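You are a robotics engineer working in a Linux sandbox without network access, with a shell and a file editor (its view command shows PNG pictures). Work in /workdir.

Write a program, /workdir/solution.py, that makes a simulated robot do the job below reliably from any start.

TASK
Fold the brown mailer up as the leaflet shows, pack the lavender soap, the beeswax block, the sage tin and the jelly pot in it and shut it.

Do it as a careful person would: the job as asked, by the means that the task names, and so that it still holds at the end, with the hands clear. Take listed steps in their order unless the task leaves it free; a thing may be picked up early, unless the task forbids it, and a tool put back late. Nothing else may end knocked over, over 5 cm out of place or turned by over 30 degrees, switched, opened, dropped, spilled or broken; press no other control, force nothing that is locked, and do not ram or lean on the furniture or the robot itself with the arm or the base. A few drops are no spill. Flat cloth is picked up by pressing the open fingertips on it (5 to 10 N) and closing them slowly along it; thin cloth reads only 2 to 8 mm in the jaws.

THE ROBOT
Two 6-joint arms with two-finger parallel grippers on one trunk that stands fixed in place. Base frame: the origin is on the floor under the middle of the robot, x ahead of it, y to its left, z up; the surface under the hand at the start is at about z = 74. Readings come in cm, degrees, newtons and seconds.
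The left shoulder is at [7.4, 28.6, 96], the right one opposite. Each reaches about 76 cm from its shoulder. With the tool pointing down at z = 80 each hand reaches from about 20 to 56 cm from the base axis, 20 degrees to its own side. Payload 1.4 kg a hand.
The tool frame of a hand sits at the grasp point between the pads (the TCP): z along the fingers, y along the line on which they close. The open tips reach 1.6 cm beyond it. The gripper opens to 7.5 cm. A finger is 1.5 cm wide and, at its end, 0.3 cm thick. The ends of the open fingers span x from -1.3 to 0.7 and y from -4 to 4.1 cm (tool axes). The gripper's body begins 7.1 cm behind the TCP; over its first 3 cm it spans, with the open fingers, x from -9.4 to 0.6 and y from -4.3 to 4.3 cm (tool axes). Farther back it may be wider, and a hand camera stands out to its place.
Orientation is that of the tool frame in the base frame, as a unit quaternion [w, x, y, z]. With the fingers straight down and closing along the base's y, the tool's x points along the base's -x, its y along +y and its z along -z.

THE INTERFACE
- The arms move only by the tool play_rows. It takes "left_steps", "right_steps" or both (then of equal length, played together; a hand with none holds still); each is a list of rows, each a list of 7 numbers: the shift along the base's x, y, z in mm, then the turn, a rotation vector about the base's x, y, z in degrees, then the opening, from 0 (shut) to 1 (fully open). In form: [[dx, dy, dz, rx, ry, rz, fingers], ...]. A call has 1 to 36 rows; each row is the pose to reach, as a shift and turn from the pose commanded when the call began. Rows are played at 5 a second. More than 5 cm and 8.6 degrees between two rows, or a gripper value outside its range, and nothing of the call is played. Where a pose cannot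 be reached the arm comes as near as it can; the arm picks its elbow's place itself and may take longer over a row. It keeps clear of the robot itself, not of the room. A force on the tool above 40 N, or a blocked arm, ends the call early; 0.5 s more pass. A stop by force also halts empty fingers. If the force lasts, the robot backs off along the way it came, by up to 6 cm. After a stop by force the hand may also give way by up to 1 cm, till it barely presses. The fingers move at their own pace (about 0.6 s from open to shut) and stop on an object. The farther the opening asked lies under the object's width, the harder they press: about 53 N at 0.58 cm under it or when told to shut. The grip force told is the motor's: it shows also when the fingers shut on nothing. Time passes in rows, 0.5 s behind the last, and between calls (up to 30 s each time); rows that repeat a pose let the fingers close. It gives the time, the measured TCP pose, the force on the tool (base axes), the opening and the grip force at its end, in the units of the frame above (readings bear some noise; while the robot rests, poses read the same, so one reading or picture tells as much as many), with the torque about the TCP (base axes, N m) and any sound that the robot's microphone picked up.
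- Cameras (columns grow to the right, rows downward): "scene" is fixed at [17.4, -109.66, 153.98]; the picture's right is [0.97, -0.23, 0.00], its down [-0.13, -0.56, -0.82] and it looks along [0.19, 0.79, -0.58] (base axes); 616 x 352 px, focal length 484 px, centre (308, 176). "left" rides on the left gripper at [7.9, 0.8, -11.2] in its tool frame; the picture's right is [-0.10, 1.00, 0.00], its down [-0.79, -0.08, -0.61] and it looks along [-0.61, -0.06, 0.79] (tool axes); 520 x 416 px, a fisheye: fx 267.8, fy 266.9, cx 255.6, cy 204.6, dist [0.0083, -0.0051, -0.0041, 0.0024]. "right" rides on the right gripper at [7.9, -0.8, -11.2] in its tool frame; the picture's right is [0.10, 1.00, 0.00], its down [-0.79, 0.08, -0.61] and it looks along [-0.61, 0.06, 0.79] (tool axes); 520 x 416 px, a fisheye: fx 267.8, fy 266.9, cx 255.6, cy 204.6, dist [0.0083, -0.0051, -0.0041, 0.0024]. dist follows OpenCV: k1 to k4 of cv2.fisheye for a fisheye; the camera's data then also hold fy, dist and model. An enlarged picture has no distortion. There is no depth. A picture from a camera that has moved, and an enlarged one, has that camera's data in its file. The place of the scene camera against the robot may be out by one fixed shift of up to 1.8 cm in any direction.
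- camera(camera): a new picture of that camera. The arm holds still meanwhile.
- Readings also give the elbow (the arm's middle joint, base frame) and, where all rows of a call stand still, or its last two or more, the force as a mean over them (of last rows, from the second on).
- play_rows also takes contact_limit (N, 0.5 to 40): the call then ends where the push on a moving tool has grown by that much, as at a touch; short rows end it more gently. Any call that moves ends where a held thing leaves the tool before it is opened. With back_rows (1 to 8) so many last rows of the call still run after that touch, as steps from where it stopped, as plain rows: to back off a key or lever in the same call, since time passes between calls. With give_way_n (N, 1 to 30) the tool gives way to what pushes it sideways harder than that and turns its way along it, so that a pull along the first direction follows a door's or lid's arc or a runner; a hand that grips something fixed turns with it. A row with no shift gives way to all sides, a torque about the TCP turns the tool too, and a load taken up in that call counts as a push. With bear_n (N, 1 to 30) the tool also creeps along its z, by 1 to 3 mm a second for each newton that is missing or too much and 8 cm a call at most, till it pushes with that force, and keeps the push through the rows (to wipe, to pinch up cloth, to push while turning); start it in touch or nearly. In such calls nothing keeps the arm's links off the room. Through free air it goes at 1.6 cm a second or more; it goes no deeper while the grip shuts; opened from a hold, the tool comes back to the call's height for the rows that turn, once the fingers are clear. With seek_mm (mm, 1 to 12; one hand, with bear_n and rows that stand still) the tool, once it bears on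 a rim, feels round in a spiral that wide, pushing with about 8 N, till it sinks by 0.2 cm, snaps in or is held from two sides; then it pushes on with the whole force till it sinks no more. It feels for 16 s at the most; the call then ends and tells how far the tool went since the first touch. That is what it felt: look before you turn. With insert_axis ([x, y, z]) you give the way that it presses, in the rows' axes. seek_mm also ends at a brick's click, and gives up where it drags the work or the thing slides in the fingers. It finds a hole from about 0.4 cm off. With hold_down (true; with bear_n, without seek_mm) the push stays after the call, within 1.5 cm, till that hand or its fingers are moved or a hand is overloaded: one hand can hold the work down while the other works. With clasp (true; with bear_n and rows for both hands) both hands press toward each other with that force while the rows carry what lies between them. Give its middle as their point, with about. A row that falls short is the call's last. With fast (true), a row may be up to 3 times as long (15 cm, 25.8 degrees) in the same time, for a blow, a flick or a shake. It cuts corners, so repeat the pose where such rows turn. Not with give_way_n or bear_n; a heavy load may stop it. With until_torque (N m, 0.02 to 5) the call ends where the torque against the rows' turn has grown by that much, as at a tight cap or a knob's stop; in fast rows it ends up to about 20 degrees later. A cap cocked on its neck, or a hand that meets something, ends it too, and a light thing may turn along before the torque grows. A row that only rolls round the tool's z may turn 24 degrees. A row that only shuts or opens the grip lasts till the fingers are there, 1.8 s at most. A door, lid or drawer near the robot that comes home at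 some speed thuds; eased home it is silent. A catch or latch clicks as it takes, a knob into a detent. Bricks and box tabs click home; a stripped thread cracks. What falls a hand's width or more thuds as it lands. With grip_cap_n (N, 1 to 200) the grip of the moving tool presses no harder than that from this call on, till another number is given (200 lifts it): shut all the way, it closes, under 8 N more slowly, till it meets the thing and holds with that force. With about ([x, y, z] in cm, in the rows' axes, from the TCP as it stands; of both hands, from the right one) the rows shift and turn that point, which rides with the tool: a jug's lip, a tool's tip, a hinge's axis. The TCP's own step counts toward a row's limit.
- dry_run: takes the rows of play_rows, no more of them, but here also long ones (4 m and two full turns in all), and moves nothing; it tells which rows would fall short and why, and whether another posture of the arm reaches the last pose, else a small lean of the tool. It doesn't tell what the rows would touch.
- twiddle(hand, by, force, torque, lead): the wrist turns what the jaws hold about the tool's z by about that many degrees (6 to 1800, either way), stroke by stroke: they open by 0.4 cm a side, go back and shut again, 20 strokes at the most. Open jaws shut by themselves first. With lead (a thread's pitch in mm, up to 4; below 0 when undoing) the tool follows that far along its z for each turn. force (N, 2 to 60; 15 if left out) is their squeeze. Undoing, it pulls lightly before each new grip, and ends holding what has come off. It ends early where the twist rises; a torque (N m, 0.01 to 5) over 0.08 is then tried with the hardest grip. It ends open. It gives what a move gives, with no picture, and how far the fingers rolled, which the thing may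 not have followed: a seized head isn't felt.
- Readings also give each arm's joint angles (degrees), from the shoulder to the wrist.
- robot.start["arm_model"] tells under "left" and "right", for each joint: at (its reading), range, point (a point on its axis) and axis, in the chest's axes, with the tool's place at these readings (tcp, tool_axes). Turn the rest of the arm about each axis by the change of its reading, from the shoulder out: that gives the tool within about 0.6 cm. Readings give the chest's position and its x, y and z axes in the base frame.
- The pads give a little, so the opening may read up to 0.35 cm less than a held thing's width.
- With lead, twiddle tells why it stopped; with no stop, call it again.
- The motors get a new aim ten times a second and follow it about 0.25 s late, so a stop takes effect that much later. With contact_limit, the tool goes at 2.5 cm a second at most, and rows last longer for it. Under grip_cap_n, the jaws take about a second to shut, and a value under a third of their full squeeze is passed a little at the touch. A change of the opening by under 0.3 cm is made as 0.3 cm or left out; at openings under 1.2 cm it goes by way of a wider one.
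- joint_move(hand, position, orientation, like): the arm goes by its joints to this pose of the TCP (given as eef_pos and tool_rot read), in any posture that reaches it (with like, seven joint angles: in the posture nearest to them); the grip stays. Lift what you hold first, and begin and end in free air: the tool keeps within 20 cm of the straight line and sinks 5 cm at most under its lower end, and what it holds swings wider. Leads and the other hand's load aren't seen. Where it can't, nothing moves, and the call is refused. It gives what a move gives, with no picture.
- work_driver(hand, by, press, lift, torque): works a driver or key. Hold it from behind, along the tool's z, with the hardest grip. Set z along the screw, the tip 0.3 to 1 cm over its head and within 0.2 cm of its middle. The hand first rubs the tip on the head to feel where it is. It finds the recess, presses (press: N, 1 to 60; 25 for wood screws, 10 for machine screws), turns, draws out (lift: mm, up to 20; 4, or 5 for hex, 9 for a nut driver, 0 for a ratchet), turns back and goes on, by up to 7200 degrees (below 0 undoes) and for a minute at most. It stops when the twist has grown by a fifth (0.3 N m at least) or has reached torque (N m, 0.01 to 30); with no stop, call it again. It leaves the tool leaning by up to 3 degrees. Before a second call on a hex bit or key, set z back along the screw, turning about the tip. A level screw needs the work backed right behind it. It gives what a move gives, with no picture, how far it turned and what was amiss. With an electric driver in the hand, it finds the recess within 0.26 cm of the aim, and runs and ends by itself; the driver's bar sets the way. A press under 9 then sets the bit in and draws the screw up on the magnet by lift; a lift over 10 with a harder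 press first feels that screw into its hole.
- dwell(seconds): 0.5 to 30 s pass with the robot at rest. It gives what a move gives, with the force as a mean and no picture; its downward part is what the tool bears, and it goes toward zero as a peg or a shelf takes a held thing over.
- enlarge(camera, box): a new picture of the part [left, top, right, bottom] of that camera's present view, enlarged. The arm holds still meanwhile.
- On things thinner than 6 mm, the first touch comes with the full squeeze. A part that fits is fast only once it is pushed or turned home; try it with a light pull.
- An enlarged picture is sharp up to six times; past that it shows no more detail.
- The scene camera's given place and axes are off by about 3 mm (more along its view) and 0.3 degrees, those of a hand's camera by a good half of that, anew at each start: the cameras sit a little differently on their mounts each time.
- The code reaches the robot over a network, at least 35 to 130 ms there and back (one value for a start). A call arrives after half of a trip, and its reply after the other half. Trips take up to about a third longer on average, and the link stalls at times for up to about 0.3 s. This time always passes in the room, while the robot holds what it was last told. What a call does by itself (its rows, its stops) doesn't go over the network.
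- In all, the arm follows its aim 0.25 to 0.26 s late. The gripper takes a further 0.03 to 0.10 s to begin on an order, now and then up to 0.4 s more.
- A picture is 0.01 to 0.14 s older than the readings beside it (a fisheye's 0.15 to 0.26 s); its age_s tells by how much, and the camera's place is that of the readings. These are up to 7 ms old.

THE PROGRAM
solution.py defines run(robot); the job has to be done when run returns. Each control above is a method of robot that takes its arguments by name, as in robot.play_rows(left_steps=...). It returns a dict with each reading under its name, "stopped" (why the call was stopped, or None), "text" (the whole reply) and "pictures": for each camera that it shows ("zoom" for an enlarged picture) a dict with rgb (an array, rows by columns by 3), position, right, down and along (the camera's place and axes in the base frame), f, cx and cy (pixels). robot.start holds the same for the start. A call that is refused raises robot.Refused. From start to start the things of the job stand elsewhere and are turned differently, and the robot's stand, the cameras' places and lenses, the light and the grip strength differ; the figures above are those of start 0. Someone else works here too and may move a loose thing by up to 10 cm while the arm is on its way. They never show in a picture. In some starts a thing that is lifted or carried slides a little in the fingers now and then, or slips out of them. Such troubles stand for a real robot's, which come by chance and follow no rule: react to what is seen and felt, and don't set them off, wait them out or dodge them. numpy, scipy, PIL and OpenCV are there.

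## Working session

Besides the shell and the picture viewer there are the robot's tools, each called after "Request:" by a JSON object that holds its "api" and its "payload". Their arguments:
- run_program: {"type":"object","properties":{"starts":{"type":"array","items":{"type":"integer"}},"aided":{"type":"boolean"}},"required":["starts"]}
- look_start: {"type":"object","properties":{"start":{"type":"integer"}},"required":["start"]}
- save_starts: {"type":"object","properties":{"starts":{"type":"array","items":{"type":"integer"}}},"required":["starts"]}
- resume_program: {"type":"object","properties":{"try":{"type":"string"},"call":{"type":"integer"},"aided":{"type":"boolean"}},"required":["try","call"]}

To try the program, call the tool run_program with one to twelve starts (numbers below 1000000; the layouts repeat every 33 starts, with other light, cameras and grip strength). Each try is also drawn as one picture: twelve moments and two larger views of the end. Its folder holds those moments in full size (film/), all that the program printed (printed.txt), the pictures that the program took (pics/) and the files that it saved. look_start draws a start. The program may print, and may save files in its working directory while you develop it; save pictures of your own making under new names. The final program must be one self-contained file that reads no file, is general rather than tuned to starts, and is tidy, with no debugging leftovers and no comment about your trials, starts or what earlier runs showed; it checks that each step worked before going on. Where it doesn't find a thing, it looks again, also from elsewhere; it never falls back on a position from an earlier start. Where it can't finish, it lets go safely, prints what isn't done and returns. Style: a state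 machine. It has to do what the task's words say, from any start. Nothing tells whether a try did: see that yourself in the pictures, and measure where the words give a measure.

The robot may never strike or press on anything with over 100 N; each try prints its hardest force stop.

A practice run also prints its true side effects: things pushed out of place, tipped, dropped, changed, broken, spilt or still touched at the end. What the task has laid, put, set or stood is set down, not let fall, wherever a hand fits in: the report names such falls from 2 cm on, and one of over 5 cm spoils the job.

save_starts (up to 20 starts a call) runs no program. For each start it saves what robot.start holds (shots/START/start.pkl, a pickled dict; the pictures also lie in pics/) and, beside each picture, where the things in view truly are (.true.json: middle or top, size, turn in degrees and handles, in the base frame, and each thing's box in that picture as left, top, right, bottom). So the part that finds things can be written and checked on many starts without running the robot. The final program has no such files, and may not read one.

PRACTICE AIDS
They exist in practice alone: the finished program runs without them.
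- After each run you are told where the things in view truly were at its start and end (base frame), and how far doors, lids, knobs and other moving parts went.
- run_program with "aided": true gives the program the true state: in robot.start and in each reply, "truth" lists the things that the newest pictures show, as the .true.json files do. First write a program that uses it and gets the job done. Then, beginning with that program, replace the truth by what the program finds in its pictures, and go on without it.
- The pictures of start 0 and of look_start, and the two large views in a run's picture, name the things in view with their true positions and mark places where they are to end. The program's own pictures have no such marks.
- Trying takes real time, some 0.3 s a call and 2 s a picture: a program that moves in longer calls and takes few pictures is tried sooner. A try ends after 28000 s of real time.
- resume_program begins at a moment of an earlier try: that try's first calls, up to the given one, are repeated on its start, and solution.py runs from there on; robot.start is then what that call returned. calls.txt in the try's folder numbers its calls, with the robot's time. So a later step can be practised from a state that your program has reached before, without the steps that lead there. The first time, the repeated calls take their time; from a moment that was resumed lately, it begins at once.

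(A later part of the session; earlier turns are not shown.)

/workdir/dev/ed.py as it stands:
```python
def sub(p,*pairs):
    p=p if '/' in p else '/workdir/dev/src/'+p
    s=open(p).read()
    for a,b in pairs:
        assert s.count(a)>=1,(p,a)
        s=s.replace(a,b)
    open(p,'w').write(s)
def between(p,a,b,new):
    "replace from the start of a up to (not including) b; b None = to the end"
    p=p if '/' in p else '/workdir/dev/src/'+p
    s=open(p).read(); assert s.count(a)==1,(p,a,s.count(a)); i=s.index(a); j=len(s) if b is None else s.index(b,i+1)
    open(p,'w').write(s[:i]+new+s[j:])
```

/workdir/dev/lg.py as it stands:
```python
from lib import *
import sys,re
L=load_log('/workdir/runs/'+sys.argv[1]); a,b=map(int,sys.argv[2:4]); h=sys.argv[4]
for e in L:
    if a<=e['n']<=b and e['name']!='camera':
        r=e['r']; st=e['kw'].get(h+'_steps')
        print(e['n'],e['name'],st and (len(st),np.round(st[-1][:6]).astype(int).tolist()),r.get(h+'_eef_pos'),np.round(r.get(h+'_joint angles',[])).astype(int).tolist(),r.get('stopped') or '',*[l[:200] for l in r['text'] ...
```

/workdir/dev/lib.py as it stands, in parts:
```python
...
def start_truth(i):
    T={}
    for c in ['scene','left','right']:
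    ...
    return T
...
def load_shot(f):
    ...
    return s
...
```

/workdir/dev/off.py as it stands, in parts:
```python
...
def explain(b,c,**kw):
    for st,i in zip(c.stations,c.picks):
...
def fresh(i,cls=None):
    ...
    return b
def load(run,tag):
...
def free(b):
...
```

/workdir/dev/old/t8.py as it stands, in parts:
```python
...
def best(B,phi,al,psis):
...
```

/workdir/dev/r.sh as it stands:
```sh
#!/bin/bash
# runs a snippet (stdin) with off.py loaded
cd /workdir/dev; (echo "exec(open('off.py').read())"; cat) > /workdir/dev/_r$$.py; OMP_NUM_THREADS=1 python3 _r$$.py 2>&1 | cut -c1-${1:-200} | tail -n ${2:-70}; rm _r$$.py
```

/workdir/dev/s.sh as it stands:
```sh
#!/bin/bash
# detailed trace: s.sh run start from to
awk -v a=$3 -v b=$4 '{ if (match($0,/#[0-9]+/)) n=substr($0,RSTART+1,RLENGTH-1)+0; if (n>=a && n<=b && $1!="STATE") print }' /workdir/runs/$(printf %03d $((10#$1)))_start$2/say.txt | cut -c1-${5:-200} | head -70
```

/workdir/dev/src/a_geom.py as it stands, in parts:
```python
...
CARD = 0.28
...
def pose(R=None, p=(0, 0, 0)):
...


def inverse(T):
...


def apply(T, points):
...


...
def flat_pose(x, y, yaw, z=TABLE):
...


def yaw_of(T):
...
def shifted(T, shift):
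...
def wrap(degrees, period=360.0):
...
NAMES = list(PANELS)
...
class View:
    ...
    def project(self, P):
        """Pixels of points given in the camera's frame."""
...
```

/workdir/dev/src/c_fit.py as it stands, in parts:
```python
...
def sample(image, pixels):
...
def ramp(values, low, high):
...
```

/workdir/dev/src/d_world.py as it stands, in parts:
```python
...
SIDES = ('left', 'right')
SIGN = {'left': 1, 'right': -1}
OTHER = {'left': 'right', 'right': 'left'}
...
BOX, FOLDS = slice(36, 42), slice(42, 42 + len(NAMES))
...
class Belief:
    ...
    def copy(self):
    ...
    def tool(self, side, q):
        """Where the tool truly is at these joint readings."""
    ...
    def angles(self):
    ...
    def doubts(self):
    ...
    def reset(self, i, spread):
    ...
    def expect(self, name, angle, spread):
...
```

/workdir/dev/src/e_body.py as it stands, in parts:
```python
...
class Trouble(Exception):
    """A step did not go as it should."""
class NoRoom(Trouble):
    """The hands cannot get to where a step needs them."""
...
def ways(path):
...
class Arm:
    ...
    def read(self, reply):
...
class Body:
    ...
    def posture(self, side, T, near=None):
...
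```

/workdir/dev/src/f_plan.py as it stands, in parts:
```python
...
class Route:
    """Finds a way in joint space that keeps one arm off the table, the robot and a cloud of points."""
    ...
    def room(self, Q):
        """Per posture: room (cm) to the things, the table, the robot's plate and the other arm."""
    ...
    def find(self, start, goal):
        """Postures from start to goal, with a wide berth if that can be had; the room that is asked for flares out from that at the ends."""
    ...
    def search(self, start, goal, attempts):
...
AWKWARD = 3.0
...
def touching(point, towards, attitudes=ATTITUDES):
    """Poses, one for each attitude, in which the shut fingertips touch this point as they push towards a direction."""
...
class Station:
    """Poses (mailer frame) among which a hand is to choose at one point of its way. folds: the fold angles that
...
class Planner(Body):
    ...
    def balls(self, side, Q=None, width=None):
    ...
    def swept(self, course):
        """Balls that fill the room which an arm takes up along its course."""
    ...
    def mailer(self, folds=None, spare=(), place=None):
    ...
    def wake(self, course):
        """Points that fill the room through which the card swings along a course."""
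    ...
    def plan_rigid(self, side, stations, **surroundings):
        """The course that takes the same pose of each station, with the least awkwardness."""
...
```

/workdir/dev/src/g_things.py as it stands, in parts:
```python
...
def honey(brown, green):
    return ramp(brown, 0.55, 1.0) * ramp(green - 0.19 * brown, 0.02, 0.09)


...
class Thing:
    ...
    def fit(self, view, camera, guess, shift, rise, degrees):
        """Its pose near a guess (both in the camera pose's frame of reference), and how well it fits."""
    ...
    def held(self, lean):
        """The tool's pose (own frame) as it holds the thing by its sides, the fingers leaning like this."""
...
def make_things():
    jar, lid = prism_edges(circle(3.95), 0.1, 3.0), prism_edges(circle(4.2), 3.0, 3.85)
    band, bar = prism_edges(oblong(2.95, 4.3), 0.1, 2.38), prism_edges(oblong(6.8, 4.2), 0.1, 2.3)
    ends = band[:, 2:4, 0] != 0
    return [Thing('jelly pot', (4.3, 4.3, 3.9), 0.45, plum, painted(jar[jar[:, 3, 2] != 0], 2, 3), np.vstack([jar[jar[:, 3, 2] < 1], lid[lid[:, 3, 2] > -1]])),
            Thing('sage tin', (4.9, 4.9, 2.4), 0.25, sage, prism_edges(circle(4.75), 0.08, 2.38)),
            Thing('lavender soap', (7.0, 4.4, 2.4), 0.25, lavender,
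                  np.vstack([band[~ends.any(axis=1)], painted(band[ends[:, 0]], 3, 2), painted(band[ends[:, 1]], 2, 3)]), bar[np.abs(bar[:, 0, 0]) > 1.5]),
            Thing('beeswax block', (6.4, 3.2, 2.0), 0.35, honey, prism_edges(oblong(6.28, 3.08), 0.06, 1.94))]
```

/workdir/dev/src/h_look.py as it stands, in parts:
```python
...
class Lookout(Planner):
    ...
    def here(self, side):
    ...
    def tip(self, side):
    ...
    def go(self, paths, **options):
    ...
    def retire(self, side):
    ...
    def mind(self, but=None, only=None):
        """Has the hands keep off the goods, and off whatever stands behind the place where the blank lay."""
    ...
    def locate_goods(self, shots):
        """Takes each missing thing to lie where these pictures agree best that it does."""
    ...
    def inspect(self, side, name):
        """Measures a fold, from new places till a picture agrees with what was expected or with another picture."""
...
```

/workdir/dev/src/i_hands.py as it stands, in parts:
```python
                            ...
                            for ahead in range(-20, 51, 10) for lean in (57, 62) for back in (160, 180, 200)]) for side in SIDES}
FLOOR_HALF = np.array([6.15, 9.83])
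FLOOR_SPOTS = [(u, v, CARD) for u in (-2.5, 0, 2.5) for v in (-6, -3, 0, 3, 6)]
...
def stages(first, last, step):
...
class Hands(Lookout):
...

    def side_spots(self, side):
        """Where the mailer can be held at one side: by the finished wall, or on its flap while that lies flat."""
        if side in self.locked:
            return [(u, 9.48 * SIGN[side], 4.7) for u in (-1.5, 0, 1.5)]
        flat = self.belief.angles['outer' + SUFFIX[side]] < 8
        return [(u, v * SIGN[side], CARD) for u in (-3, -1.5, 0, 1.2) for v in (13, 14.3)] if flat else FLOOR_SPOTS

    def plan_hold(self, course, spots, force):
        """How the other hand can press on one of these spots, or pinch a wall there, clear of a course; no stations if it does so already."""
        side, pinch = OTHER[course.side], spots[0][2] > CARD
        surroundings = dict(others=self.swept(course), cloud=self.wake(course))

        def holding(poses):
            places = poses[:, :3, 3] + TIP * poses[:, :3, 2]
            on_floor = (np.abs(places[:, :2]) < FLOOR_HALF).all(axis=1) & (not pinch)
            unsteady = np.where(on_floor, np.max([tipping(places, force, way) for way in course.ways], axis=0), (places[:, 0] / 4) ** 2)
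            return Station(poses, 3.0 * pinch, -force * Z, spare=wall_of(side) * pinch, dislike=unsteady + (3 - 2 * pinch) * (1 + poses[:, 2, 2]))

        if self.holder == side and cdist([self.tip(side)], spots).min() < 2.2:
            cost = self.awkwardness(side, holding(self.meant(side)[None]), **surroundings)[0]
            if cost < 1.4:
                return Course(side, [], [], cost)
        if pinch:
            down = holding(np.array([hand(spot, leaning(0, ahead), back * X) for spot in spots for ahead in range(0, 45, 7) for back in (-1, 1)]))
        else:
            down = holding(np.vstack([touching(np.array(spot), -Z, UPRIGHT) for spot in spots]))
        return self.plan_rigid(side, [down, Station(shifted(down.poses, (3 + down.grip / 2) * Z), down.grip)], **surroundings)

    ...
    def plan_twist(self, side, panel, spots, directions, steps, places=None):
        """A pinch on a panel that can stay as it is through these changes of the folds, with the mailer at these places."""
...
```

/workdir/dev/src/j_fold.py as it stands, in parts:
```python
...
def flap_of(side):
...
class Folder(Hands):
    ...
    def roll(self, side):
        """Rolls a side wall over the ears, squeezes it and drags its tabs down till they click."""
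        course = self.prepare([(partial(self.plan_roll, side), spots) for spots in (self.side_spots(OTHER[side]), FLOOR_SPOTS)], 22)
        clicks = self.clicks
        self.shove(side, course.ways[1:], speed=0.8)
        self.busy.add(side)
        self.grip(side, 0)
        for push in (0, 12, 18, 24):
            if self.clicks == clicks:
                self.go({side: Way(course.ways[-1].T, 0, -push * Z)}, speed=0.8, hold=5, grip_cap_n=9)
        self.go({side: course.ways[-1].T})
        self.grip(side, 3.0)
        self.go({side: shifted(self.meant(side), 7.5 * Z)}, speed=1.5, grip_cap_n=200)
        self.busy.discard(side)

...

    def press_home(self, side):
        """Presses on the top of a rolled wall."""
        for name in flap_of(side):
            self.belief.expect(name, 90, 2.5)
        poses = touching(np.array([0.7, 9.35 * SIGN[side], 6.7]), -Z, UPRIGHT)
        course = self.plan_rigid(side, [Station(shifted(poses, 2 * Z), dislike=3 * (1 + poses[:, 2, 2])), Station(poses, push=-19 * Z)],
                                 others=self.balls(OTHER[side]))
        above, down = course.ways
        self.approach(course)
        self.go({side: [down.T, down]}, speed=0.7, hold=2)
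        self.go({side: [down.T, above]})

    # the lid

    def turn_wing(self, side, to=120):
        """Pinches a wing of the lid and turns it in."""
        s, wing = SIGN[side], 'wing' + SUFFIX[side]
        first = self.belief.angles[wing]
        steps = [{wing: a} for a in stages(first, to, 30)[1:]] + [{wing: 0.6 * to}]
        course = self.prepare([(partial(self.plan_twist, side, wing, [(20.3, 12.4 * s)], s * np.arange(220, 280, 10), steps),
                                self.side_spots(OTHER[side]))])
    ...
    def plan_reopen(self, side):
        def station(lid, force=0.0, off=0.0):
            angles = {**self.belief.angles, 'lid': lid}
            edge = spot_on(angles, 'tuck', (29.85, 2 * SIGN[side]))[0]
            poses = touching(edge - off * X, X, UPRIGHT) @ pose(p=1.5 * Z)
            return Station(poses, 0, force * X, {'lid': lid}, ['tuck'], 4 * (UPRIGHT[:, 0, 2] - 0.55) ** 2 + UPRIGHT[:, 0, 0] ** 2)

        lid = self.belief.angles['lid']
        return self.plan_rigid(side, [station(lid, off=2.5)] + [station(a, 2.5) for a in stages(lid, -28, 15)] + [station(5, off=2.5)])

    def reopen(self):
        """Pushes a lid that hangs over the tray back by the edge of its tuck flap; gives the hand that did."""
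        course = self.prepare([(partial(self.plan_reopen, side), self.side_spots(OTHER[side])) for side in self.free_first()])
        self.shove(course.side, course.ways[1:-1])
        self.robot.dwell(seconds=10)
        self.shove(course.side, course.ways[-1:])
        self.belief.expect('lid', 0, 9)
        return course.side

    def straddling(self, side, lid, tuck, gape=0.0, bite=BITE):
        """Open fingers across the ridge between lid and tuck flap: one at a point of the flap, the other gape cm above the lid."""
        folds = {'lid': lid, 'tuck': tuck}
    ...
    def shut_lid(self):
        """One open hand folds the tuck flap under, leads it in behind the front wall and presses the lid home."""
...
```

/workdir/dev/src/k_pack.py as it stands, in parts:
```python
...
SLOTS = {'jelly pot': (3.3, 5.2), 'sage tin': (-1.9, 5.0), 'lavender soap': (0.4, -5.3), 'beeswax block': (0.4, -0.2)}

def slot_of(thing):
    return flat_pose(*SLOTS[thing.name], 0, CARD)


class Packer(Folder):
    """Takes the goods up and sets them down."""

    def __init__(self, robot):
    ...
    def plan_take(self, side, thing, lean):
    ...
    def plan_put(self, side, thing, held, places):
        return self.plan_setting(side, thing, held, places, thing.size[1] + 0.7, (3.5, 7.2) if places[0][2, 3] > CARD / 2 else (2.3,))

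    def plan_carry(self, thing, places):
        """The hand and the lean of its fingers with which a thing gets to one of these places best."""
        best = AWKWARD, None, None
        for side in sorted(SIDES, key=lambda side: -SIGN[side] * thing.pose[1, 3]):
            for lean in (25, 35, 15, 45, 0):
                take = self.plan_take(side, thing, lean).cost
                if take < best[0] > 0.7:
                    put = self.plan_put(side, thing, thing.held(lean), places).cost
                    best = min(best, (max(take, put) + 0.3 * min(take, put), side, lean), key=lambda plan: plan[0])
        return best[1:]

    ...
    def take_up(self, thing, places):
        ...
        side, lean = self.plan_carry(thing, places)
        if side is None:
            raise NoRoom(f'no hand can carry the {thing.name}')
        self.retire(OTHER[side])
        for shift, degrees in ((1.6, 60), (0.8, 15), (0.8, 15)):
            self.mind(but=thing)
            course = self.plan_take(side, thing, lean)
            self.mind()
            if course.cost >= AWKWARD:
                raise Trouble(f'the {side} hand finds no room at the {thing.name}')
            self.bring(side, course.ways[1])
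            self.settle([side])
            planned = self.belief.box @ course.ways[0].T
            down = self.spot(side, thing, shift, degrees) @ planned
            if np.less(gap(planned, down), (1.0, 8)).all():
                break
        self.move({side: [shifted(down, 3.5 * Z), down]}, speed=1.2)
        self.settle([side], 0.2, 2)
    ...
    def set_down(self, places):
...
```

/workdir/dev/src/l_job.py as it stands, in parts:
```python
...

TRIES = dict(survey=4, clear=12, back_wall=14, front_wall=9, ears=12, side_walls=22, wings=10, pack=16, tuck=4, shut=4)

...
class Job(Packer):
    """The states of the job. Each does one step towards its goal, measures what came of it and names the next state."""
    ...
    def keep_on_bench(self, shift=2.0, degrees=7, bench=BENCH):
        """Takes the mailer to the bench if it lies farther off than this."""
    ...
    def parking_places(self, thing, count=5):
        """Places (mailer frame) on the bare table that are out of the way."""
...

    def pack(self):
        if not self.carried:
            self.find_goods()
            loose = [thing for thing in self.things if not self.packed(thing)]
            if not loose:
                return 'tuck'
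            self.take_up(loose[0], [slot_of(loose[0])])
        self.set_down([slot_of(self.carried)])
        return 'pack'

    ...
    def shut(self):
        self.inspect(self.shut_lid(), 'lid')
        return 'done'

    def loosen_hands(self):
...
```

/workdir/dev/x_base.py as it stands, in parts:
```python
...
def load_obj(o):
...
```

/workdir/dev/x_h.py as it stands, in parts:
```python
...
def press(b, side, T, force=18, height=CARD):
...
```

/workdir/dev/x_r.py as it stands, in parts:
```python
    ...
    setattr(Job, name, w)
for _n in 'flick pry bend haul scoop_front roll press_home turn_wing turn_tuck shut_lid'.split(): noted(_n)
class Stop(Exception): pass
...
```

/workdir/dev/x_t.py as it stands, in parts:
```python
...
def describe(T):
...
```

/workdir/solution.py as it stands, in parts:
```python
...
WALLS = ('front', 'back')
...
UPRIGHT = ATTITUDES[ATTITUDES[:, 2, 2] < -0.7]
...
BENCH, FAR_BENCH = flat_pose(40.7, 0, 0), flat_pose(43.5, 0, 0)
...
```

View /workdir/dev/m.png

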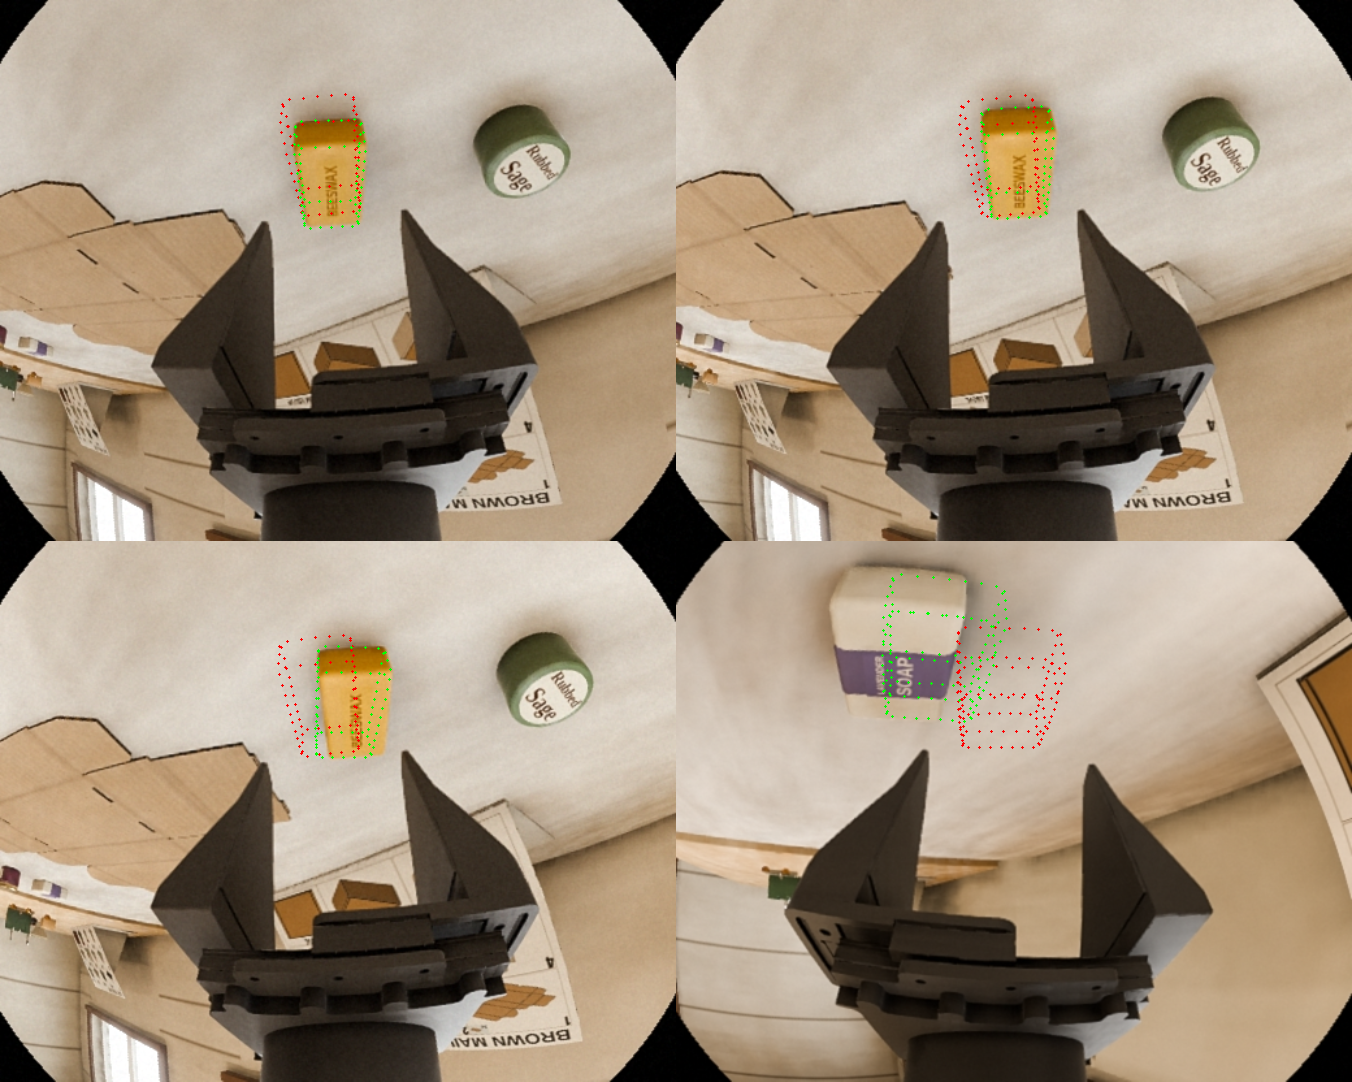

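```bash
cd /workdir/dev; ./r.sh <<'E'
s=load_shot('/workdir/runs/088_start21/shot_73.pkl'); v=s['view']
for nm,(x,y) in dict(top=(312,175),side=(330,133),card=(100,280),card2=(200,300),table=(420,100)).items():
    x,y=int(x/1.3),int(y/1.3); c=v.colours[y-3:y+4,x-3:x+4].mean(axis=(0,1)); print(nm,v.rgb[y-3:y+4,x-3:x+4].mean(axis=(0,1)),np.round(c,3).tolist(),'%.3f'%(c[2]-.19*c[1]))
import multiprocessing as mp
g=make_things()[3]
out=[]
for f in sorted(glob.glob('/workdir/runs/0[78]*/shot_*.pkl')):
    if not re.search('07[3-7]|081|088',f): continue
    e=pickle.load(open(f,'rb'))
    if 'spot' not in e['by']: continue
    t=[t for t in e['truth'] if t['name']=='beeswax block']
    if not t: continue
    B=load_obj(e['belief']); sh=e['shot']; T=B.tool(sh['side'],sh['q'])
    if np.linalg.norm(T[:2,3]-t[0]['centre'][:2])>3: continue
    s=load_shot(f); v=s['view']; cam=T@sh['mount']
    P,sc=g.fit(v,cam,flat_pose(*t[0]['centre'][:2],t[0]['yaw']),1,.5,8)
    px=v.project(apply(inverse(cam)@P,[(x,y,2) for x in (-2.5,-1,1,2.5) for y in (-1,1)])); c=np.median(sample(v.colours,px[None])[0],axis=0)
    cc=np.median(v.colours[v.card>.9],axis=0) if (v.card>.9).any() else np.zeros(3)
    print(f[14:-4],'%.2f'%sc,np.round(c,2).tolist(),'%.3f'%(c[2]-.19*c[1]),'card',np.round(cc.astype(float),2).tolist(),'%.3f'%(cc[2]-.19*cc[1]))
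E
```

```text
top [211.  165.4  88.9] [-0.1850000023841858, 0.6899999976158142, 0.16200000047683716] 0.031
side [153.7  96.3   0.9] [-0.753000020980835, 2.5989999771118164, 0.9160000085830688] 0.423
card [185.4 152.8 115.7] [-0.20800000429153442, 0.32499998807907104, 0.02800000086426735] -0.033
card2 [121.8  98.4  73.3] [-0.6909999847412109, 0.3479999899864197, 0.024000000208616257] -0.042
table [209.  201.8 191.5] [0.05900000035762787, -0.03200000151991844, -0.0010000000474974513] 0.005
076_start8/shot_92 0.85 [-0.3700000047683716, 1.5499999523162842, 0.5199999809265137] 0.221 card [-0.45, 0.44, 0.05] -0.032
076_start8/shot_97 0.89 [-0.4699999988079071, 2.0999999046325684, 0.7799999713897705] 0.382 card [-0.38, 0.42, 0.05] -0.031
077_start16/shot_43 0.64 [-0.23000000417232513, 0.8100000023841858, 0.20000000298023224] 0.041 card [-0.29, 0.38, 0.03] -0.038
077_start16/shot_48 0.54 [-0.23999999463558197, 0.8600000143051147, 0.20999999344348907] 0.049 card [-0.28, 0.37, 0.03] -0.038
081_start16/shot_71 0.61 [-0.2199999988079071, 0.800000011920929, 0.1899999976158142] 0.041 card [-0.29, 0.37, 0.03] -0.038
081_start16/shot_74 0.68 [-0.25, 0.8700000047683716, 0.2199999988079071] 0.055 card [-0.27, 0.36, 0.03] -0.037
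081_start29/shot_18 0.92 [-0.3400000035762787, 1.5099999904632568, 0.5299999713897705] 0.238 card [-0.38, 0.5, 0.06] -0.033
088_start10/shot_743 0.62 [-0.23999999463558197, 0.8399999737739563, 0.2199999988079071] 0.060 card [-0.5, 0.46, 0.06] -0.031
088_start10/shot_748 0.65 [-0.28999999165534973, 0.9599999785423279, 0.25999999046325684] 0.080 card [-0.5, 0.47, 0.06] -0.031
088_start11/shot_19 0.92 [-0.36000001430511475, 1.5700000524520874, 0.550000011920929] 0.249 card [-0.32, 0.44, 0.05] -0.032
088_start11/shot_671 0.90 [-0.4399999976158142, 2.5799999237060547, 1.0299999713897705] 0.537 card [-0.4, 0.5, 0.03] -0.063
088_start13/shot_71 0.68 [-0.23999999463558197, 0.8899999856948853, 0.23999999463558197] 0.070 card [-0.49, 0.43, 0.06] -0.024
088_start13/shot_76 0.78 [-0.30000001192092896, 1.0700000524520874, 0.3100000023841858] 0.111 card [-0.48, 0.42, 0.06] -0.022
088_start17/shot_77 0.90 [-0.4399999976158142, 2.4700000286102295, 0.9700000286102295] 0.504 card [-0.31, 0.47, 0.06] -0.029
088_start21/shot_104 0.33 [-0.1899999976158142, 0.699999988079071, 0.1599999964237213] 0.026 card [-0.26, 0.36, 0.03] -0.034
088_start21/shot_135 0.33 [-0.18000000715255737, 0.6800000071525574, 0.15000000596046448] 0.022 card [-0.26, 0.36, 0.03] -0.035
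088_start21/shot_166 0.35 [-0.20000000298023224, 0.6899999976158142, 0.1599999964237213] 0.029 card [-0.35, 0.38, 0.04] -0.033
088_start21/shot_195 0.34 [-0.18000000715255737, 0.6700000166893005, 0.15000000596046448] 0.022 card [-0.32, 0.38, 0.04] -0.033
088_start21/shot_73 0.33 [-0.1899999976158142, 0.6800000071525574, 0.1599999964237213] 0.032 card [-0.25, 0.36, 0.03] -0.034
088_start23/shot_42 0.74 [-0.2800000011920929, 1.0299999713897705, 0.28999999165534973] 0.095 card [-0.46, 0.42, 0.03] -0.046
```

```bash
cd /workdir/dev; cat > bg.py <<'E'
# benchmark of locate_goods on saved look_round shots: bg.py 'glob,glob'
from off import *
import sys,multiprocessing as mp
def groups(d):
    out=[];last=-99
    for f in sorted(glob.glob(d+'/shot_*.pkl'),key=lambda f:int(f.split('_')[-1][:-4])):
        e=pickle.load(open(f,'rb')); n=int(f.split('_')[-1][:-4])
        if 'look_round' in e['by']:
            if n-last>5 or len(out[-1])==6: out.append([])
            out[-1].append(f); last=n
    return out
def one(fs):
    shots=[load_shot(f) for f in fs]; b=object.__new__(Job); b.belief=shots[-1]['belief']; b.things=make_things(); b.locate_goods(shots)
    T={k:v for s in shots for k,v in s['truth'].items()}
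    return fs[0][14:-4],[None if g.pose is None else g.name in T and round(np.linalg.norm(g.pose[:2,3]-T[g.name]['centre'][:2]),1) for g in b.things]
if __name__=='__main__':
    G=[g for p in sys.argv[1].split(',') for d in sorted(glob.glob('/workdir/runs/'+p)) for g in groups(d)]
    R=mp.Pool(2).map(one,G); print(len(R))
    for n,e in R:
        if any(x is None or x>3.2 for x in e): print(n,e)
E
python3 - <<'E'
from ed import *
sub('g_things.py',("ramp(brown, 0.55, 1.0) * ramp(green - 0.19 * brown, 0.02, 0.09)","ramp(brown, 0.45, 0.8) * ramp(green - 0.24 * brown, -0.035, 0.015)"),("(6.4, 3.2, 2.0), 0.35","(6.4, 3.2, 2.0), 0.32"))
E
time python3 bg.py '088*,081*'; ./s.sh 088 10 590 600 170;  python3 lg.py 088_start10 594 600 right | cut -c1-260
```

```text
24
088_start1/shot_4 [np.float64(7.1), np.float64(4.1), np.float64(1.2), np.float64(1.6)]
088_start10/shot_615 [None, np.float64(0.3), np.float64(1.0), np.float64(0.4)]
088_start10/shot_651 [None, np.float64(0.3), np.float64(0.7), np.float64(0.4)]
088_start10/shot_702 [None, None, np.float64(0.8), np.float64(0.3)]
088_start11/shot_4 [np.float64(3.7), np.float64(1.4), np.float64(3.0), np.float64(1.5)]
088_start13/shot_4 [np.float64(7.3), np.float64(1.4), np.float64(3.1), np.float64(1.2)]
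081_start9/shot_3 [np.float64(0.3), np.float64(0.5), np.float64(0.7), np.float64(5.8)]
#590 set_down<pack l[4.5 4.4 9.7] lag[-0.1 -0.1 0.1] F[0 0 -2] w5.0 | POT [3.6 5.1 2.2] t0
#599 take_up<pack<work r[-18.9 24.9 3.2] lag[-0.1 0. 0.1] F[2 3 0] w7.5 | 
#600 grip<take_up<pack r[-18.9 24.8 3.2] lag[-0.1 0.1 0.1] F[-1 -4 0] w0.0 | 
#590 pack !! #600 Tro the sage tin is not in the fingers @ check_grip<take_up | tL 80(b89) iL 99(b90)
#600 recover | oL 90(b98) tL 80(b89) iL 99(b90) oR 90(b98)
594 play_rows (1, [4, 1, -2, 0, -1, 0]) [23.57, 25.31, 80.68] [72, 68, 0, 41, 47, 83, -20]  right joints allow a turn about the tool's z of: [140.0, 0.0]
595 play_rows (1, [-1, -4, -8, -1, 0, 0]) [23.54, 25.08, 80.24] [72, 68, 0, 41, 46, 83, -20]  right joints allow a turn about the tool's z of: [140.0, 0.0]
596 play_rows (1, [0, 1, 2, 0, 0, 0]) [23.54, 25.06, 80.16] [72, 68, 0, 41, 46, 83, -20]  right joints allow a turn about the tool's z of: [140.0, 0.0]
598 play_rows (4, [-3, 2, -34, 0, 0, 0]) [23.55, 25.49, 78.98] [72, 69, 0, 42, 44, 84, -19]  right hand out of reach, approached as far as the arm can: row 3 (row 3: the arm would meet the robot's body; short by 1.2 cm and 0.0 degrees) right joints allow a tur
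599 joint_move None [23.63, 25.45, 78.88] [72, 69, 0, 42, 44, 84, -19] 
600 play_rows (4, [0, 0, 0, 0, 0, 0]) [23.63, 25.42, 78.9] [72, 69, 0, 42, 44, 84, -19]  right joints allow a turn about the tool's z of: [140.0, -30.0]
real	0m45.676s
user	1m21.023s
sys	0m1.877s
```

```bash
cd /workdir/dev; cat > /tmp/t3.py <<'E'
b=load('088_start23',730); b.belief.box=BENCH.copy(); free(b); b.far_end=62; b.mind()
soap=b.things[2]; tin=b.things[1]
LE=(25,35,15,45,0,-12,-24)
for g in b.things: print(g.name,[(s[0],[round(float(min(b.plan_put(s,g,g.held(l),[slot_of(g)]).cost,99)),1) for l in LE]) for s in SIDES])
for y in (-20,-30,-41,-50):
  for x in (20,23,26,30):
    row=[]
    for yaw in range(0,180,30):
        soap.pose=flat_pose(x,y,yaw); c=[b.plan_take('right',soap,l).cost for l in LE]; row.append('%4.1f/%3d'%(min(min(c),99),LE[np.argmin(c)]))
    tin.pose=flat_pose(x,y,0); c=[b.plan_take('right',tin,l).cost for l in LE]
    print(x,y,*row,'| round %.1f/%d'%(min(min(c),99),LE[np.argmin(c)]))
P=np.array([t['centre'][:2] for i in range(33) for k,t in start_truth(i).items() if k in SLOTS])
print(len(P),np.percentile(P[:,0],(0,2,10,50,90,98,100)),np.percentile(abs(P[:,1]),(0,2,10,50,90,98,100))); print(P[P[:,0]<28])
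E
time ./r.sh < /tmp/t3.py
```

```text
jelly pot [('l', [3.2, 2.7, 2.8, 1.6, 1.6, 4.1, 10.2]), ('r', [3.2, 2.7, 3.0, 1.6, 3.9, 8.1, 41.5])]
sage tin [('l', [1.0, 2.3, 2.4, 6.8, 18.0, 50.3, 46.2]), ('r', [0.8, 1.0, 1.2, 2.1, 2.5, 3.1, 19.7])]
lavender soap [('l', [4.6, 0.8, 91.4, 1.8, 99.0, 99.0, 99.0]), ('r', [4.6, 0.8, 66.8, 1.8, 99.0, 99.0, 99.0])]
beeswax block [('l', [0.3, 0.1, 8.4, 0.2, 99.0, 99.0, 99.0]), ('r', [0.3, 0.1, 5.1, 0.2, 99.0, 99.0, 99.0])]
20 -20  0.6/-24  0.6/-24  2.2/-24  3.0/ 35  2.2/-24  0.6/-24 | round 0.6/-24
23 -20  0.1/-24  0.1/-24  0.1/-24  0.1/-24  0.1/-24  0.1/-24 | round 0.1/-24
26 -20  0.0/-24  0.1/-12  0.0/-12  0.0/-12  0.0/-24  0.0/-24 | round 0.0/-24
30 -20  0.0/-12  0.0/  0  0.0/ 15  0.0/ 15  0.0/-24  0.0/-12 | round 0.0/-12
20 -30  0.6/-24  0.6/-24  2.2/-24  3.0/ 15  2.2/-24  0.6/-24 | round 0.6/-24
23 -30  0.1/-24  0.1/-24  0.1/-24  0.1/-24  0.1/-24  0.1/-24 | round 0.1/-24
26 -30  0.0/-24  0.0/-24  0.0/-24  0.0/-24  0.0/-24  0.0/-24 | round 0.0/-24
30 -30  0.0/-12  0.0/-12  0.0/-12  0.0/-24  0.0/-12  0.0/-12 | round 0.0/-12
20 -41  0.6/-24  0.6/-24  2.2/-24  3.0/ 35  2.2/-24  0.6/-24 | round 0.6/-24
23 -41  0.1/-24  0.1/-24  0.1/-24  0.1/-12  0.1/-24  0.1/-24 | round 0.1/-24
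26 -41  0.0/-24  0.0/-24  0.0/-24  0.0/-12  0.0/-12  0.0/-24 | round 0.0/-24
30 -41  0.0/-12  0.0/-12  0.0/-24  0.0/-12  0.0/  0  0.0/-12 | round 0.0/0
20 -50  0.6/-24  0.6/-24  2.2/ 45  3.0/ 35  2.3/-24  0.7/-24 | round 0.6/-24
23 -50  0.1/-24  0.1/-24  0.1/-24  0.1/  0  0.1/-24  0.1/-24 | round 0.1/-24
26 -50  0.0/-24  0.0/-24  0.0/-24  0.0/  0  0.0/-12  0.1/-12 | round 0.0/-24
30 -50  0.0/-12  0.0/-12  0.0/  0  0.0/ 15  0.0/  0  0.0/  0 | round 0.0/15
132 [20.7 23.3 28.6 47.6 62.8 65.3 68.6] [ 7.4 12.7 19.3 27.9 40.5 44.1 48.5]
[[ 25.8  39.3]
 [ 22.7 -29.1]
 [ 23.4  25.3]
 [ 25.3 -32.3]
 [ 26.4  39.2]
 [ 20.7 -23.6]
 [ 24.4 -24.9]
 [ 25.7 -41.4]
 [ 25.7 -20.8]
 [ 27.   44.1]
 [ 23.2  34. ]
 [ 27.  -23.2]
 [ 26.9  44. ]]
real	0m13.476s
user	0m12.693s
sys	0m0.216s
```

```bash
cd /workdir/dev; python3 - <<'E'
from ed import *
sub('k_pack.py',
("""def slot_of(thing):
    return flat_pose(*SLOTS[thing.name], 0, CARD)
""","""def slot_of(thing):
    return flat_pose(*SLOTS[thing.name], 0, CARD)


def in_tray(places):
    return places[0][2, 3] > CARD / 2
"""),
("(3.5, 7.2) if places[0][2, 3] > CARD / 2 else (2.3,))","(3.5, 7.2) if in_tray(places) else (2.3,))"),
("""            for lean in (25, 35, 15, 45, 0):
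                take = self.plan_take(side, thing, lean).cost
                if take < best[0] > 0.7:
""","""            for lean in (35, 25, 40, 30, 45, 15, 0) if in_tray(places) else (25, 35, 15, 45, 0, -12, -24):
                take = self.plan_take(side, thing, lean).cost * (1 + 0.8 * in_tray(places)) if best[0] > 0.7 else AWKWARD
                if take < best[0]:
"""),
("""        if course.cost >= AWKWARD:
            raise Trouble(f'the {side} hand finds no room to set""","""        if course.cost >= AWKWARD + 1:
            raise NoRoom(f'the {side} hand finds no room to set"""))
sub('l_job.py',("""            self.take_up(loose[0], [slot_of(loose[0])])
        self.set_down([slot_of(self.carried)])
""","""            self.towards_slot(partial(self.take_up, loose[0]), loose[0])
        self.towards_slot(self.set_down, self.carried)
"""),
("""    def pack(self):
""","""    def towards_slot(self, step, thing):
        \"\"\"A thing goes straight to its place in the tray, or by way of one where it can be grasped better.\"\"\"
        try:
            step([slot_of(thing)])
        except NoRoom:
            step(self.parking_places(thing))

    def pack(self):
"""))
E
cat > o12.py <<'E'
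from off import *
import multiprocessing as mp
def one(i):
    b=load('088_start23',680); b.belief.box=BENCH.copy(); f=fresh(i,Job); b.things=f.things; b.far_end=f.mailer()[:,0].max(); out=[]
    for g in b.things:
        if g.pose is None: continue
        b.mind(but=g); s,l=b.plan_carry(g,[slot_of(g)])
        if s is None:
            sg=np.sign(g.pose[1,3]); s,l=b.plan_carry(g,[inverse(BENCH)@flat_pose(42,36*sg,10*sg)])
            out.append('%s %s yaw%d -> park %s %s'%(g.name.split()[1],g.pose[:2,3],wrap(yaw_of(g.pose),180),s,l))
        g.pose=BENCH@slot_of(g)
    return i,out
if __name__=='__main__':
    for i,o in mp.Pool(2).map(one,range(33),1):
        if o: print(i,o)
E
time python3 o12.py
```

```text
23 ['soap [ 25.7 -41.4] yaw22 -> park right 0']
real	0m33.861s
user	1m0.938s
sys	0m0.878s
```

```bash
cd /workdir/dev; python3 - <<'E'
from ed import *
sub('l_job.py',("""        self.inspect(self.shut_lid(), 'lid')
        return 'done'
""","""        lid = self.belief.angles['lid']
        if lid > 85:
            return 'done'
        if lid > 66:
            side = self.press_lid()
        elif lid > 18:
            side = self.reopen()
        else:
            self.keep_on_bench(1.5, 6)
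            side = self.shut_lid()
        if self.inspect(side, 'lid') < 66:
            self.inspect(side, 'tuck')
        return 'shut'
"""),("tuck=4, shut=4","tuck=4, shut=9"))
between('j_fold.py',"    def press_home(","    # the lid",'''    def press(self, side, spot, force, dwell=0):
        poses = touching(np.array(spot), -Z, UPRIGHT)
        course = self.plan_rigid(side, [Station(shifted(poses, 3 * Z), dislike=3 * (1 + poses[:, 2, 2])), Station(poses, push=-force * Z, spare=['lid'] * (dwell > 0))],
                                 others=self.balls(OTHER[side]))
        above, down = course.ways
        self.approach(course)
        self.go({side: [down.T, down]}, speed=0.7, hold=2 + 5 * dwell)
        self.go({side: [down.T, above]})

    def press_home(self, side):
        """Presses on the top of a rolled wall."""
        for name in flap_of(side):
            self.belief.expect(name, 90, 2.5)
        self.press(side, (0.7, 9.35 * SIGN[side], 6.7), 19)

''')
s=open('src/j_fold.py').read()
s+='''
    def press_lid(self):
        self.retire('right')
        self.press('left', (-2.5, 0, 6.6), 12, 6)
        self.belief.expect('lid', 90, 5)
        return 'left'
'''
open('src/j_fold.py','w').write(s)
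sub('./x_r.py',("turn_tuck shut_lid'","turn_tuck shut_lid reopen press_lid'"))
E
cat > mock.py <<'E'
# runs the job on a perfect, blind robot: mock.py [layouts...]
from off import *
import sys,multiprocessing as mp,traceback
class Quiet:
    Refused=KeyError; n=0; last={'text':'','stopped':None}
    def dwell(s,**k): pass
class Mock(Job):
    def play(s,plans,**o):
        for side,plan in plans.items():
            a=s.arms[side]; a.aim,a.lead,a.push,a.grip=plan[-1]; a.q=a.aim.copy(); a.width=a.grip
            if a.grip<.9 and side in s.locked and abs(abs(s.tip(side)[1])-9.5)<.5 and s.tip(side)[2]<6: a.width=.9
        s.robot.n+=1
        return True
    def anchor(s,side): pass
    def shoot(s,side): return {'side':side}
    def digest(s,shot,least=0):
        for n,d in s.belief.doubts.items(): s.belief.reset(FOLDS.start+NAMES.index(n),min(d,1))
        return .8
    def felt(s,*a): pass
    def spot(s,*a): return np.eye(4)
    def check_grip(s): pass
    def fit_held(s,shot): pass
    def sight(s,shot): return None,np.eye(4)
    def roll(s,side): Job.roll(s,side); s.clicks+=2
    def gauge(s,side,name):
        if name in WALLS and s.belief.angles[name]>80: s.belief.expect(name,87,1)
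        Job.gauge(s,side,name)
    def hold(s,c,*a,**k): s.log.append('h%.1f'%c.cost); Job.hold(s,c,*a,**k)
    def approach(s,c): s.log.append('%s%.1f'%(c.side[0],c.cost)); Job.approach(s,c)
for _n in ('check_packed','check_place'): setattr(Mock,_n,lambda s,*a:True)
def mocked(b):
    b.__class__=Mock; b.robot=Quiet(); b.log=[]; b.working=[]; return b
def play_out(b,state,stop=None):
    out=[]
    for _ in range(70):
        if state in ('done',stop): break
        t=time.process_time(); b.log=[]
        try: new=getattr(b,state)()
        except Exception as e:
            out.append('%s %s !! %r %s'%(state,' '.join(b.log),e,'<'.join('%s:%d'%(x.name,x.lineno) for x in traceback.extract_tb(e.__traceback__)[:0:-1]))); break
        if b.log: out.append('%s %s (%ds)'%(state[:5],' '.join(b.log),time.process_time()-t))
        state=new
    return ' | '.join(out)
def one(a):
    run,tag=a.split(':'); b=mocked(load(run,tag)); return a+' '+play_out(b,b.state)
if __name__=='__main__':
    for r in mp.Pool(2).imap(one,sys.argv[1:]): print(r)
E
time python3 mock.py 088_start11:716 088_start10:792 088_start12:463 088_start17:476
```

```text
088_start11:716 shut r0.0 l0.1 (1s)
088_start10:792 shut r0.0 l0.2 (2s)
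088_start12:463 side_ h1.1 l0.1 l0.3 (3s) | wings h1102.9 !! NoRoom('the right hand finds no place to hold the mailer') hold:143<hold:28<prepare:189<turn_wing:278<wings:229
088_start17:476 side_ h0.6 r0.5 r0.3 (2s) | wings h42.9 !! NoRoom('the left hand finds no place to hold the mailer') hold:143<hold:28<prepare:189<turn_wing:278<wings:229
real	0m7.384s
user	0m11.316s
sys	0m0.247s
```

```bash
cd /workdir/dev; ./r.sh <<'E'
from mock import *
b=mocked(load('088_start12',463)); print(play_out(b,b.state,'wings'), b.holder, b.tip('right'), describe(b.here('right')))
side='left'; s=1; wing='wingL'
steps = [{wing: a} for a in stages(0, 120, 30)[1:]] + [{wing: 72}]
c=b.plan_twist(side, wing, [(20.3, 12.4 * s)], s * np.arange(220, 280, 10), steps); explain(b,c)
h=b.plan_hold(c,b.side_spots('right'),18); explain(b,h,others=b.swept(c),cloud=b.wake(c))
E
```

```text
side_ h1.1 l0.1 l0.3 (3s) right [-0.  -9.5  4.7] (34 0 c179)
    (4 -60 c76) q [  1  24 102  40  30 -82] room 28 free 10.0/1.3 at [ 6.5 17.8 27.1] plate 22.6  dis 0.0 cost 0.0
    (4 -60 c76) q [  8  26 108  21  32 -69] room 30 free 4.8/1.3 at [ 6.7 13.1 24.4] plate 21.9  dis 0.0 cost 0.0
    wingL 24 (42 -60 c101) q [ 13  13 135 -25  49 -30] room 39 free 4.2/1.3 at [ 1.  12.2 23.7] plate 17.2  dis 0.0 cost 0.0
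    wingL 48 (59 -54 c127) q [ 23   9 147 -45  77  -7] room 28 free 4.0/1.3 at [-0.2 10.7 23.5] plate 11.8  dis 0.0 cost 0.0
    wingL 72 (65 -34 c157) q [ 37  11 147 -46 110  10] room 28 free 3.6/1.3 at [-0.6  8.9 23.5] plate 9.9  dis 0.0 cost 0.0
    wingL 96 (66 13 c-172) q [ 46  16 135 -29 138  33] room 39 free 3.0/1.3 at [-0.3  7.  23.5] plate 11.3  dis 0.0 cost 0.0
    wingL 120 (63 47 c-142) q [ 50  29 107  21 155  76] room 23 free 1.9/1.3 at [ 0.8  5.4 23.7] plate 14.4  dis 0.0 cost 0.1
    wingL 72 (65 -34 c157) q [ 37  11 147 -46 110  10] room 28 free 3.6/1.3 at [-0.6  8.9 23.5] plate 9.9  dis 0.0 cost 0.0
    wingL 72 (65 -34 c157) q [ 40   0 153 -41 113  12] room 22 free 7.6/1.3 at [-4.4  9.1 25. ] plate 9.0  dis 0.0 cost 0.1
    (42 0 c180) q [ 38  20 134 -12 113  30] room 41 free 2.0/0.8 at [-5.2 -6.9  9.4] plate 2.2 arm -2.9 dis 0.4 cost 364.7
    (42 0 c180) q [ 38  13 130  -1 113  30] room 44 free 3.4/1.3 at [-0.2 -6.8 20. ] plate 8.6 arm -4.0 dis 0.0 cost 1102.9
```

```bash
cd /workdir/dev; python3 - <<'E'
from ed import *
sub('i_hands.py',("""    def side_spots(self, side):
        \"\"\"Where the mailer can be held at one side: by the finished wall, or on its flap while that lies flat.\"\"\"
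        if side in self.locked:
            return [(u, 9.48 * SIGN[side], 4.7) for u in (-1.5, 0, 1.5)]
""","""    def side_spots(self, side, height=RIM):
        \"\"\"Where the mailer can be held at one side: at this height of the finished wall, or on its flap while that lies flat.\"\"\"
        if side in self.locked:
            return [(u, 9.5 * SIGN[side], height) for u in (-3, -1.5, 0, 1.5, 3)]
"""),
("spots[0][2] > CARD\n","CARD < spots[0][2] < RIM\n"),
("(places[:, 0] / 4) ** 2)","(places[:, 0] / (4 + places[:, 2])) ** 2)"),
("FLOOR_HALF = np.array([6.15, 9.83])","FLOOR_HALF, RIM = np.array([6.15, 9.83]), 6.6"))
sub('j_fold.py',("for spots in (self.side_spots(OTHER[side]), FLOOR_SPOTS)], 22)","for spots in (self.side_spots(OTHER[side], 4.7), FLOOR_SPOTS)], 22)"),
("9.35 * SIGN[side], 6.7)","9.35 * SIGN[side], RIM + 0.1)"),("(-2.5, 0, 6.6)","(-2.5, 0, RIM)"))
E
time python3 mock.py 088_start12:463 088_start17:476 088_start3:448 088_start5:166 088_start12:167 088_start13:241
```

```text
088_start12:463 side_ h1.1 l0.1 l0.3 (3s) | wings h0.8 l0.1 (3s) | wings h1.0 l0.2 (6s) | wings h0.5 r0.1 (3s) | wings h1.8 r0.2 (6s) | pack  !! AttributeError("'Mock' object has no attribute 'overview'") parking_places:103<towards_slot:247<pack:255
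088_start17:476 side_ h0.6 r0.5 r0.3 (2s) | wings h0.9 r0.1 (3s) | wings h2.8 r0.3 (6s) | wings h0.6 l0.2 !! Trouble('the left hand did not get to [48.8 16.5 90.9]') bring:52<arrive:114<approach:91<approach:29<prepare:190<turn_wing:278<wings:229
088_start3:448 side_ h0.6 l0.5 l0.4 (2s) | wings h0.7 l0.2 (2s) | wings h0.9 l0.2 (7s) | wings h0.5 r0.2 !! Trouble('the right hand did not get to [ 43.6 -17.1  90.9]') bring:52<arrive:114<approach:91<approach:29<prepare:190<turn_wing:278<wings:229
088_start5:166 front r0.0 r0.1 (6s) | front r0.1 h0.3 l1.2 (6s) | ears h0.4 l0.4 (4s) | ears h0.4 l0.7 (2s) | ears h0.4 r0.5 (4s) | ears h0.4 r0.9 (2s) | side_ h0.4 r0.1 (1s) | side_ h0.2 r0.3 (3s) | side_ h0.2 r0.0 r0.1 (1s) | side_ h0.4 l0.3 (2s) | side_ h0.9 l0.0 l0.3 (1s) | wings h0.7 l0.1 (2s) | wings h0.8 l0.2 (4s) | wings h0.5 r0.1 !! Trouble('the right hand did not get to [ 45.6 -17.2  91. ]') bring:52<arrive:114<approach:91<approach:29<prepare:190<turn_wing:278<wings:229
088_start12:167 front l0.0 l0.0 (4s) | front l0.0 h0.4 l1.2 (6s) | ears h0.4 l0.6 (4s) | ears h0.4 l1.8 (2s) | ears h0.4 r0.6 (4s) | ears h0.4 r1.3 (2s) | side_ h0.4 r0.1 (1s) | side_ h0.2 r0.3 (3s) | side_ h0.2 r0.0 r0.1 (1s) | side_ h0.4 l0.3 (2s) | side_ h0.8 l0.0 l0.3 (1s) | wings h0.7 l0.1 (2s) | wings h0.7 l0.2 (5s) | wings h0.5 r0.1 !! Trouble('the right hand did not get to [ 45.8 -17.2  91. ]') bring:52<arrive:114<approach:91<approach:29<prepare:190<turn_wing:278<wings:229
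088_start13:241 front r0.0 r0.0 (4s) | front r0.0 h0.4 l1.2 (6s) | ears h0.3 l0.4 (4s) | ears h0.3 l1.1 (2s) | ears h0.4 r0.6 (4s) | ears h0.4 r1.1 (2s) | side_ h0.4 r0.1 (1s) | side_ h0.2 r0.3 (3s) | side_ h0.2 r0.0 r0.1 (1s) | side_ h0.4 l0.4 (2s) | side_ h1.1 l0.0 l0.2 (2s) | wings h0.7 l0.1 (2s) | wings h0.6 l0.2 (4s) | wings h0.5 r0.1 !! Trouble('the right hand did not get to [ 45.6 -17.1  91. ]') bring:52<arrive:114<approach:91<approach:29<prepare:190<turn_wing:278<wings:229
real	2m26.565s
user	3m59.448s
sys	0m0.928s
```

```bash
cd /workdir/dev; ./r.sh <<'E'
from mock import *
b=mocked(load('088_start3',448)); print(play_out(b,b.state)[-150:], b.holder, b.tip('left'), describe(b.here('left')), b.tip('right'), describe(b.here('right')))
side='right'; s=-1; wing='wingR'
steps = [{wing: a} for a in stages(0, 120, 30)[1:]] + [{wing: 72}]
c=b.plan_twist(side, wing, [(20.3, 12.4 * s)], s * np.arange(220, 280, 10), steps)
r=Route(b.belief,side,3,np.vstack([b.cloud,b.mailer()]),b.balls('left'))
q0=b.arms[side].aim; q1=b.posture(side,b.belief.box@c.ways[0].T); print(q0,q1); print(r.room(np.linspace(q0,q1,9))); print(r.find(q0,q1))
b=mocked(load('088_start12',463)); print(play_out(b,b.state)[-150:]); print({k:round(v) for k,v in b.belief.angles.items() if 'wing' in k or k in ('lid','back')})
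for g in b.things: print(g.name,g.pose[:2,3],[(s[0],[round(float(min(b.plan_put(s,g,g.held(l),[slot_of(g)]).cost,99)),1) for l in (35,25,40,30,45,15,0)]) for s in SIDES])
E
```

```text
5 r0.2 !! Trouble('the right hand did not get to [ 43.6 -17.1  90.9]') bring:52<arrive:114<approach:91<approach:29<prepare:190<turn_wing:278<wings:229 left [-1.   9.4  6.6] (16 -26 c-158) [-1.9 -3.   
[ 42.8  37.6  99.1  26.6 104.7  45.8] [  1.6  13.1 119.4  18.5  32.6 -70. ]
[[ 0.9  3.2 10.1  7.7]
 [-1.1  4.2 11.1  8. ]
 [-2.   5.2 12.4  8. ]
 [-0.8  6.3 13.9  8. ]
 [-0.8  7.5 15.6  8. ]
 [-0.4  9.  17.5  8. ]
 [ 0.  10.9 19.6  8. ]
 [ 0.6 12.9 21.5  8. ]
 [ 2.6 13.3 21.5  8. ]]
None
5 r0.1 (3s) | wings h1.8 r0.2 (6s) | pack  !! AttributeError("'Mock' object has no attribute 'overview'") parking_places:103<towards_slot:247<pack:255
{'back': 90, 'lid': 7, 'wingL': 89, 'wingR': 89}
jelly pot [ 19.8 -24.5] [('l', [4.4, 4.0, 10.6, 5.9, 6.9, 2.6, 2.5]), ('r', [4.5, 4.7, 10.7, 18.1, 6.9, 37.1, 14.6])]
sage tin [25.8 38.9] [('l', [1.8, 3.7, 4.1, 1.1, 11.4, 18.4, 17.5]), ('r', [1.1, 1.5, 2.7, 1.1, 2.7, 7.8, 32.1])]
lavender soap [ 44.9 -36. ] [('l', [6.8, 61.3, 1.0, 35.4, 2.2, 99.0, 99.0]), ('r', [6.8, 86.3, 1.0, 35.3, 2.2, 83.3, 99.0])]
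beeswax block [47.2 32.9] [('l', [0.5, 8.0, 0.8, 1.1, 1.2, 99.0, 99.0]), ('r', [0.5, 8.0, 0.8, 1.1, 1.2, 47.3, 99.0])]
```

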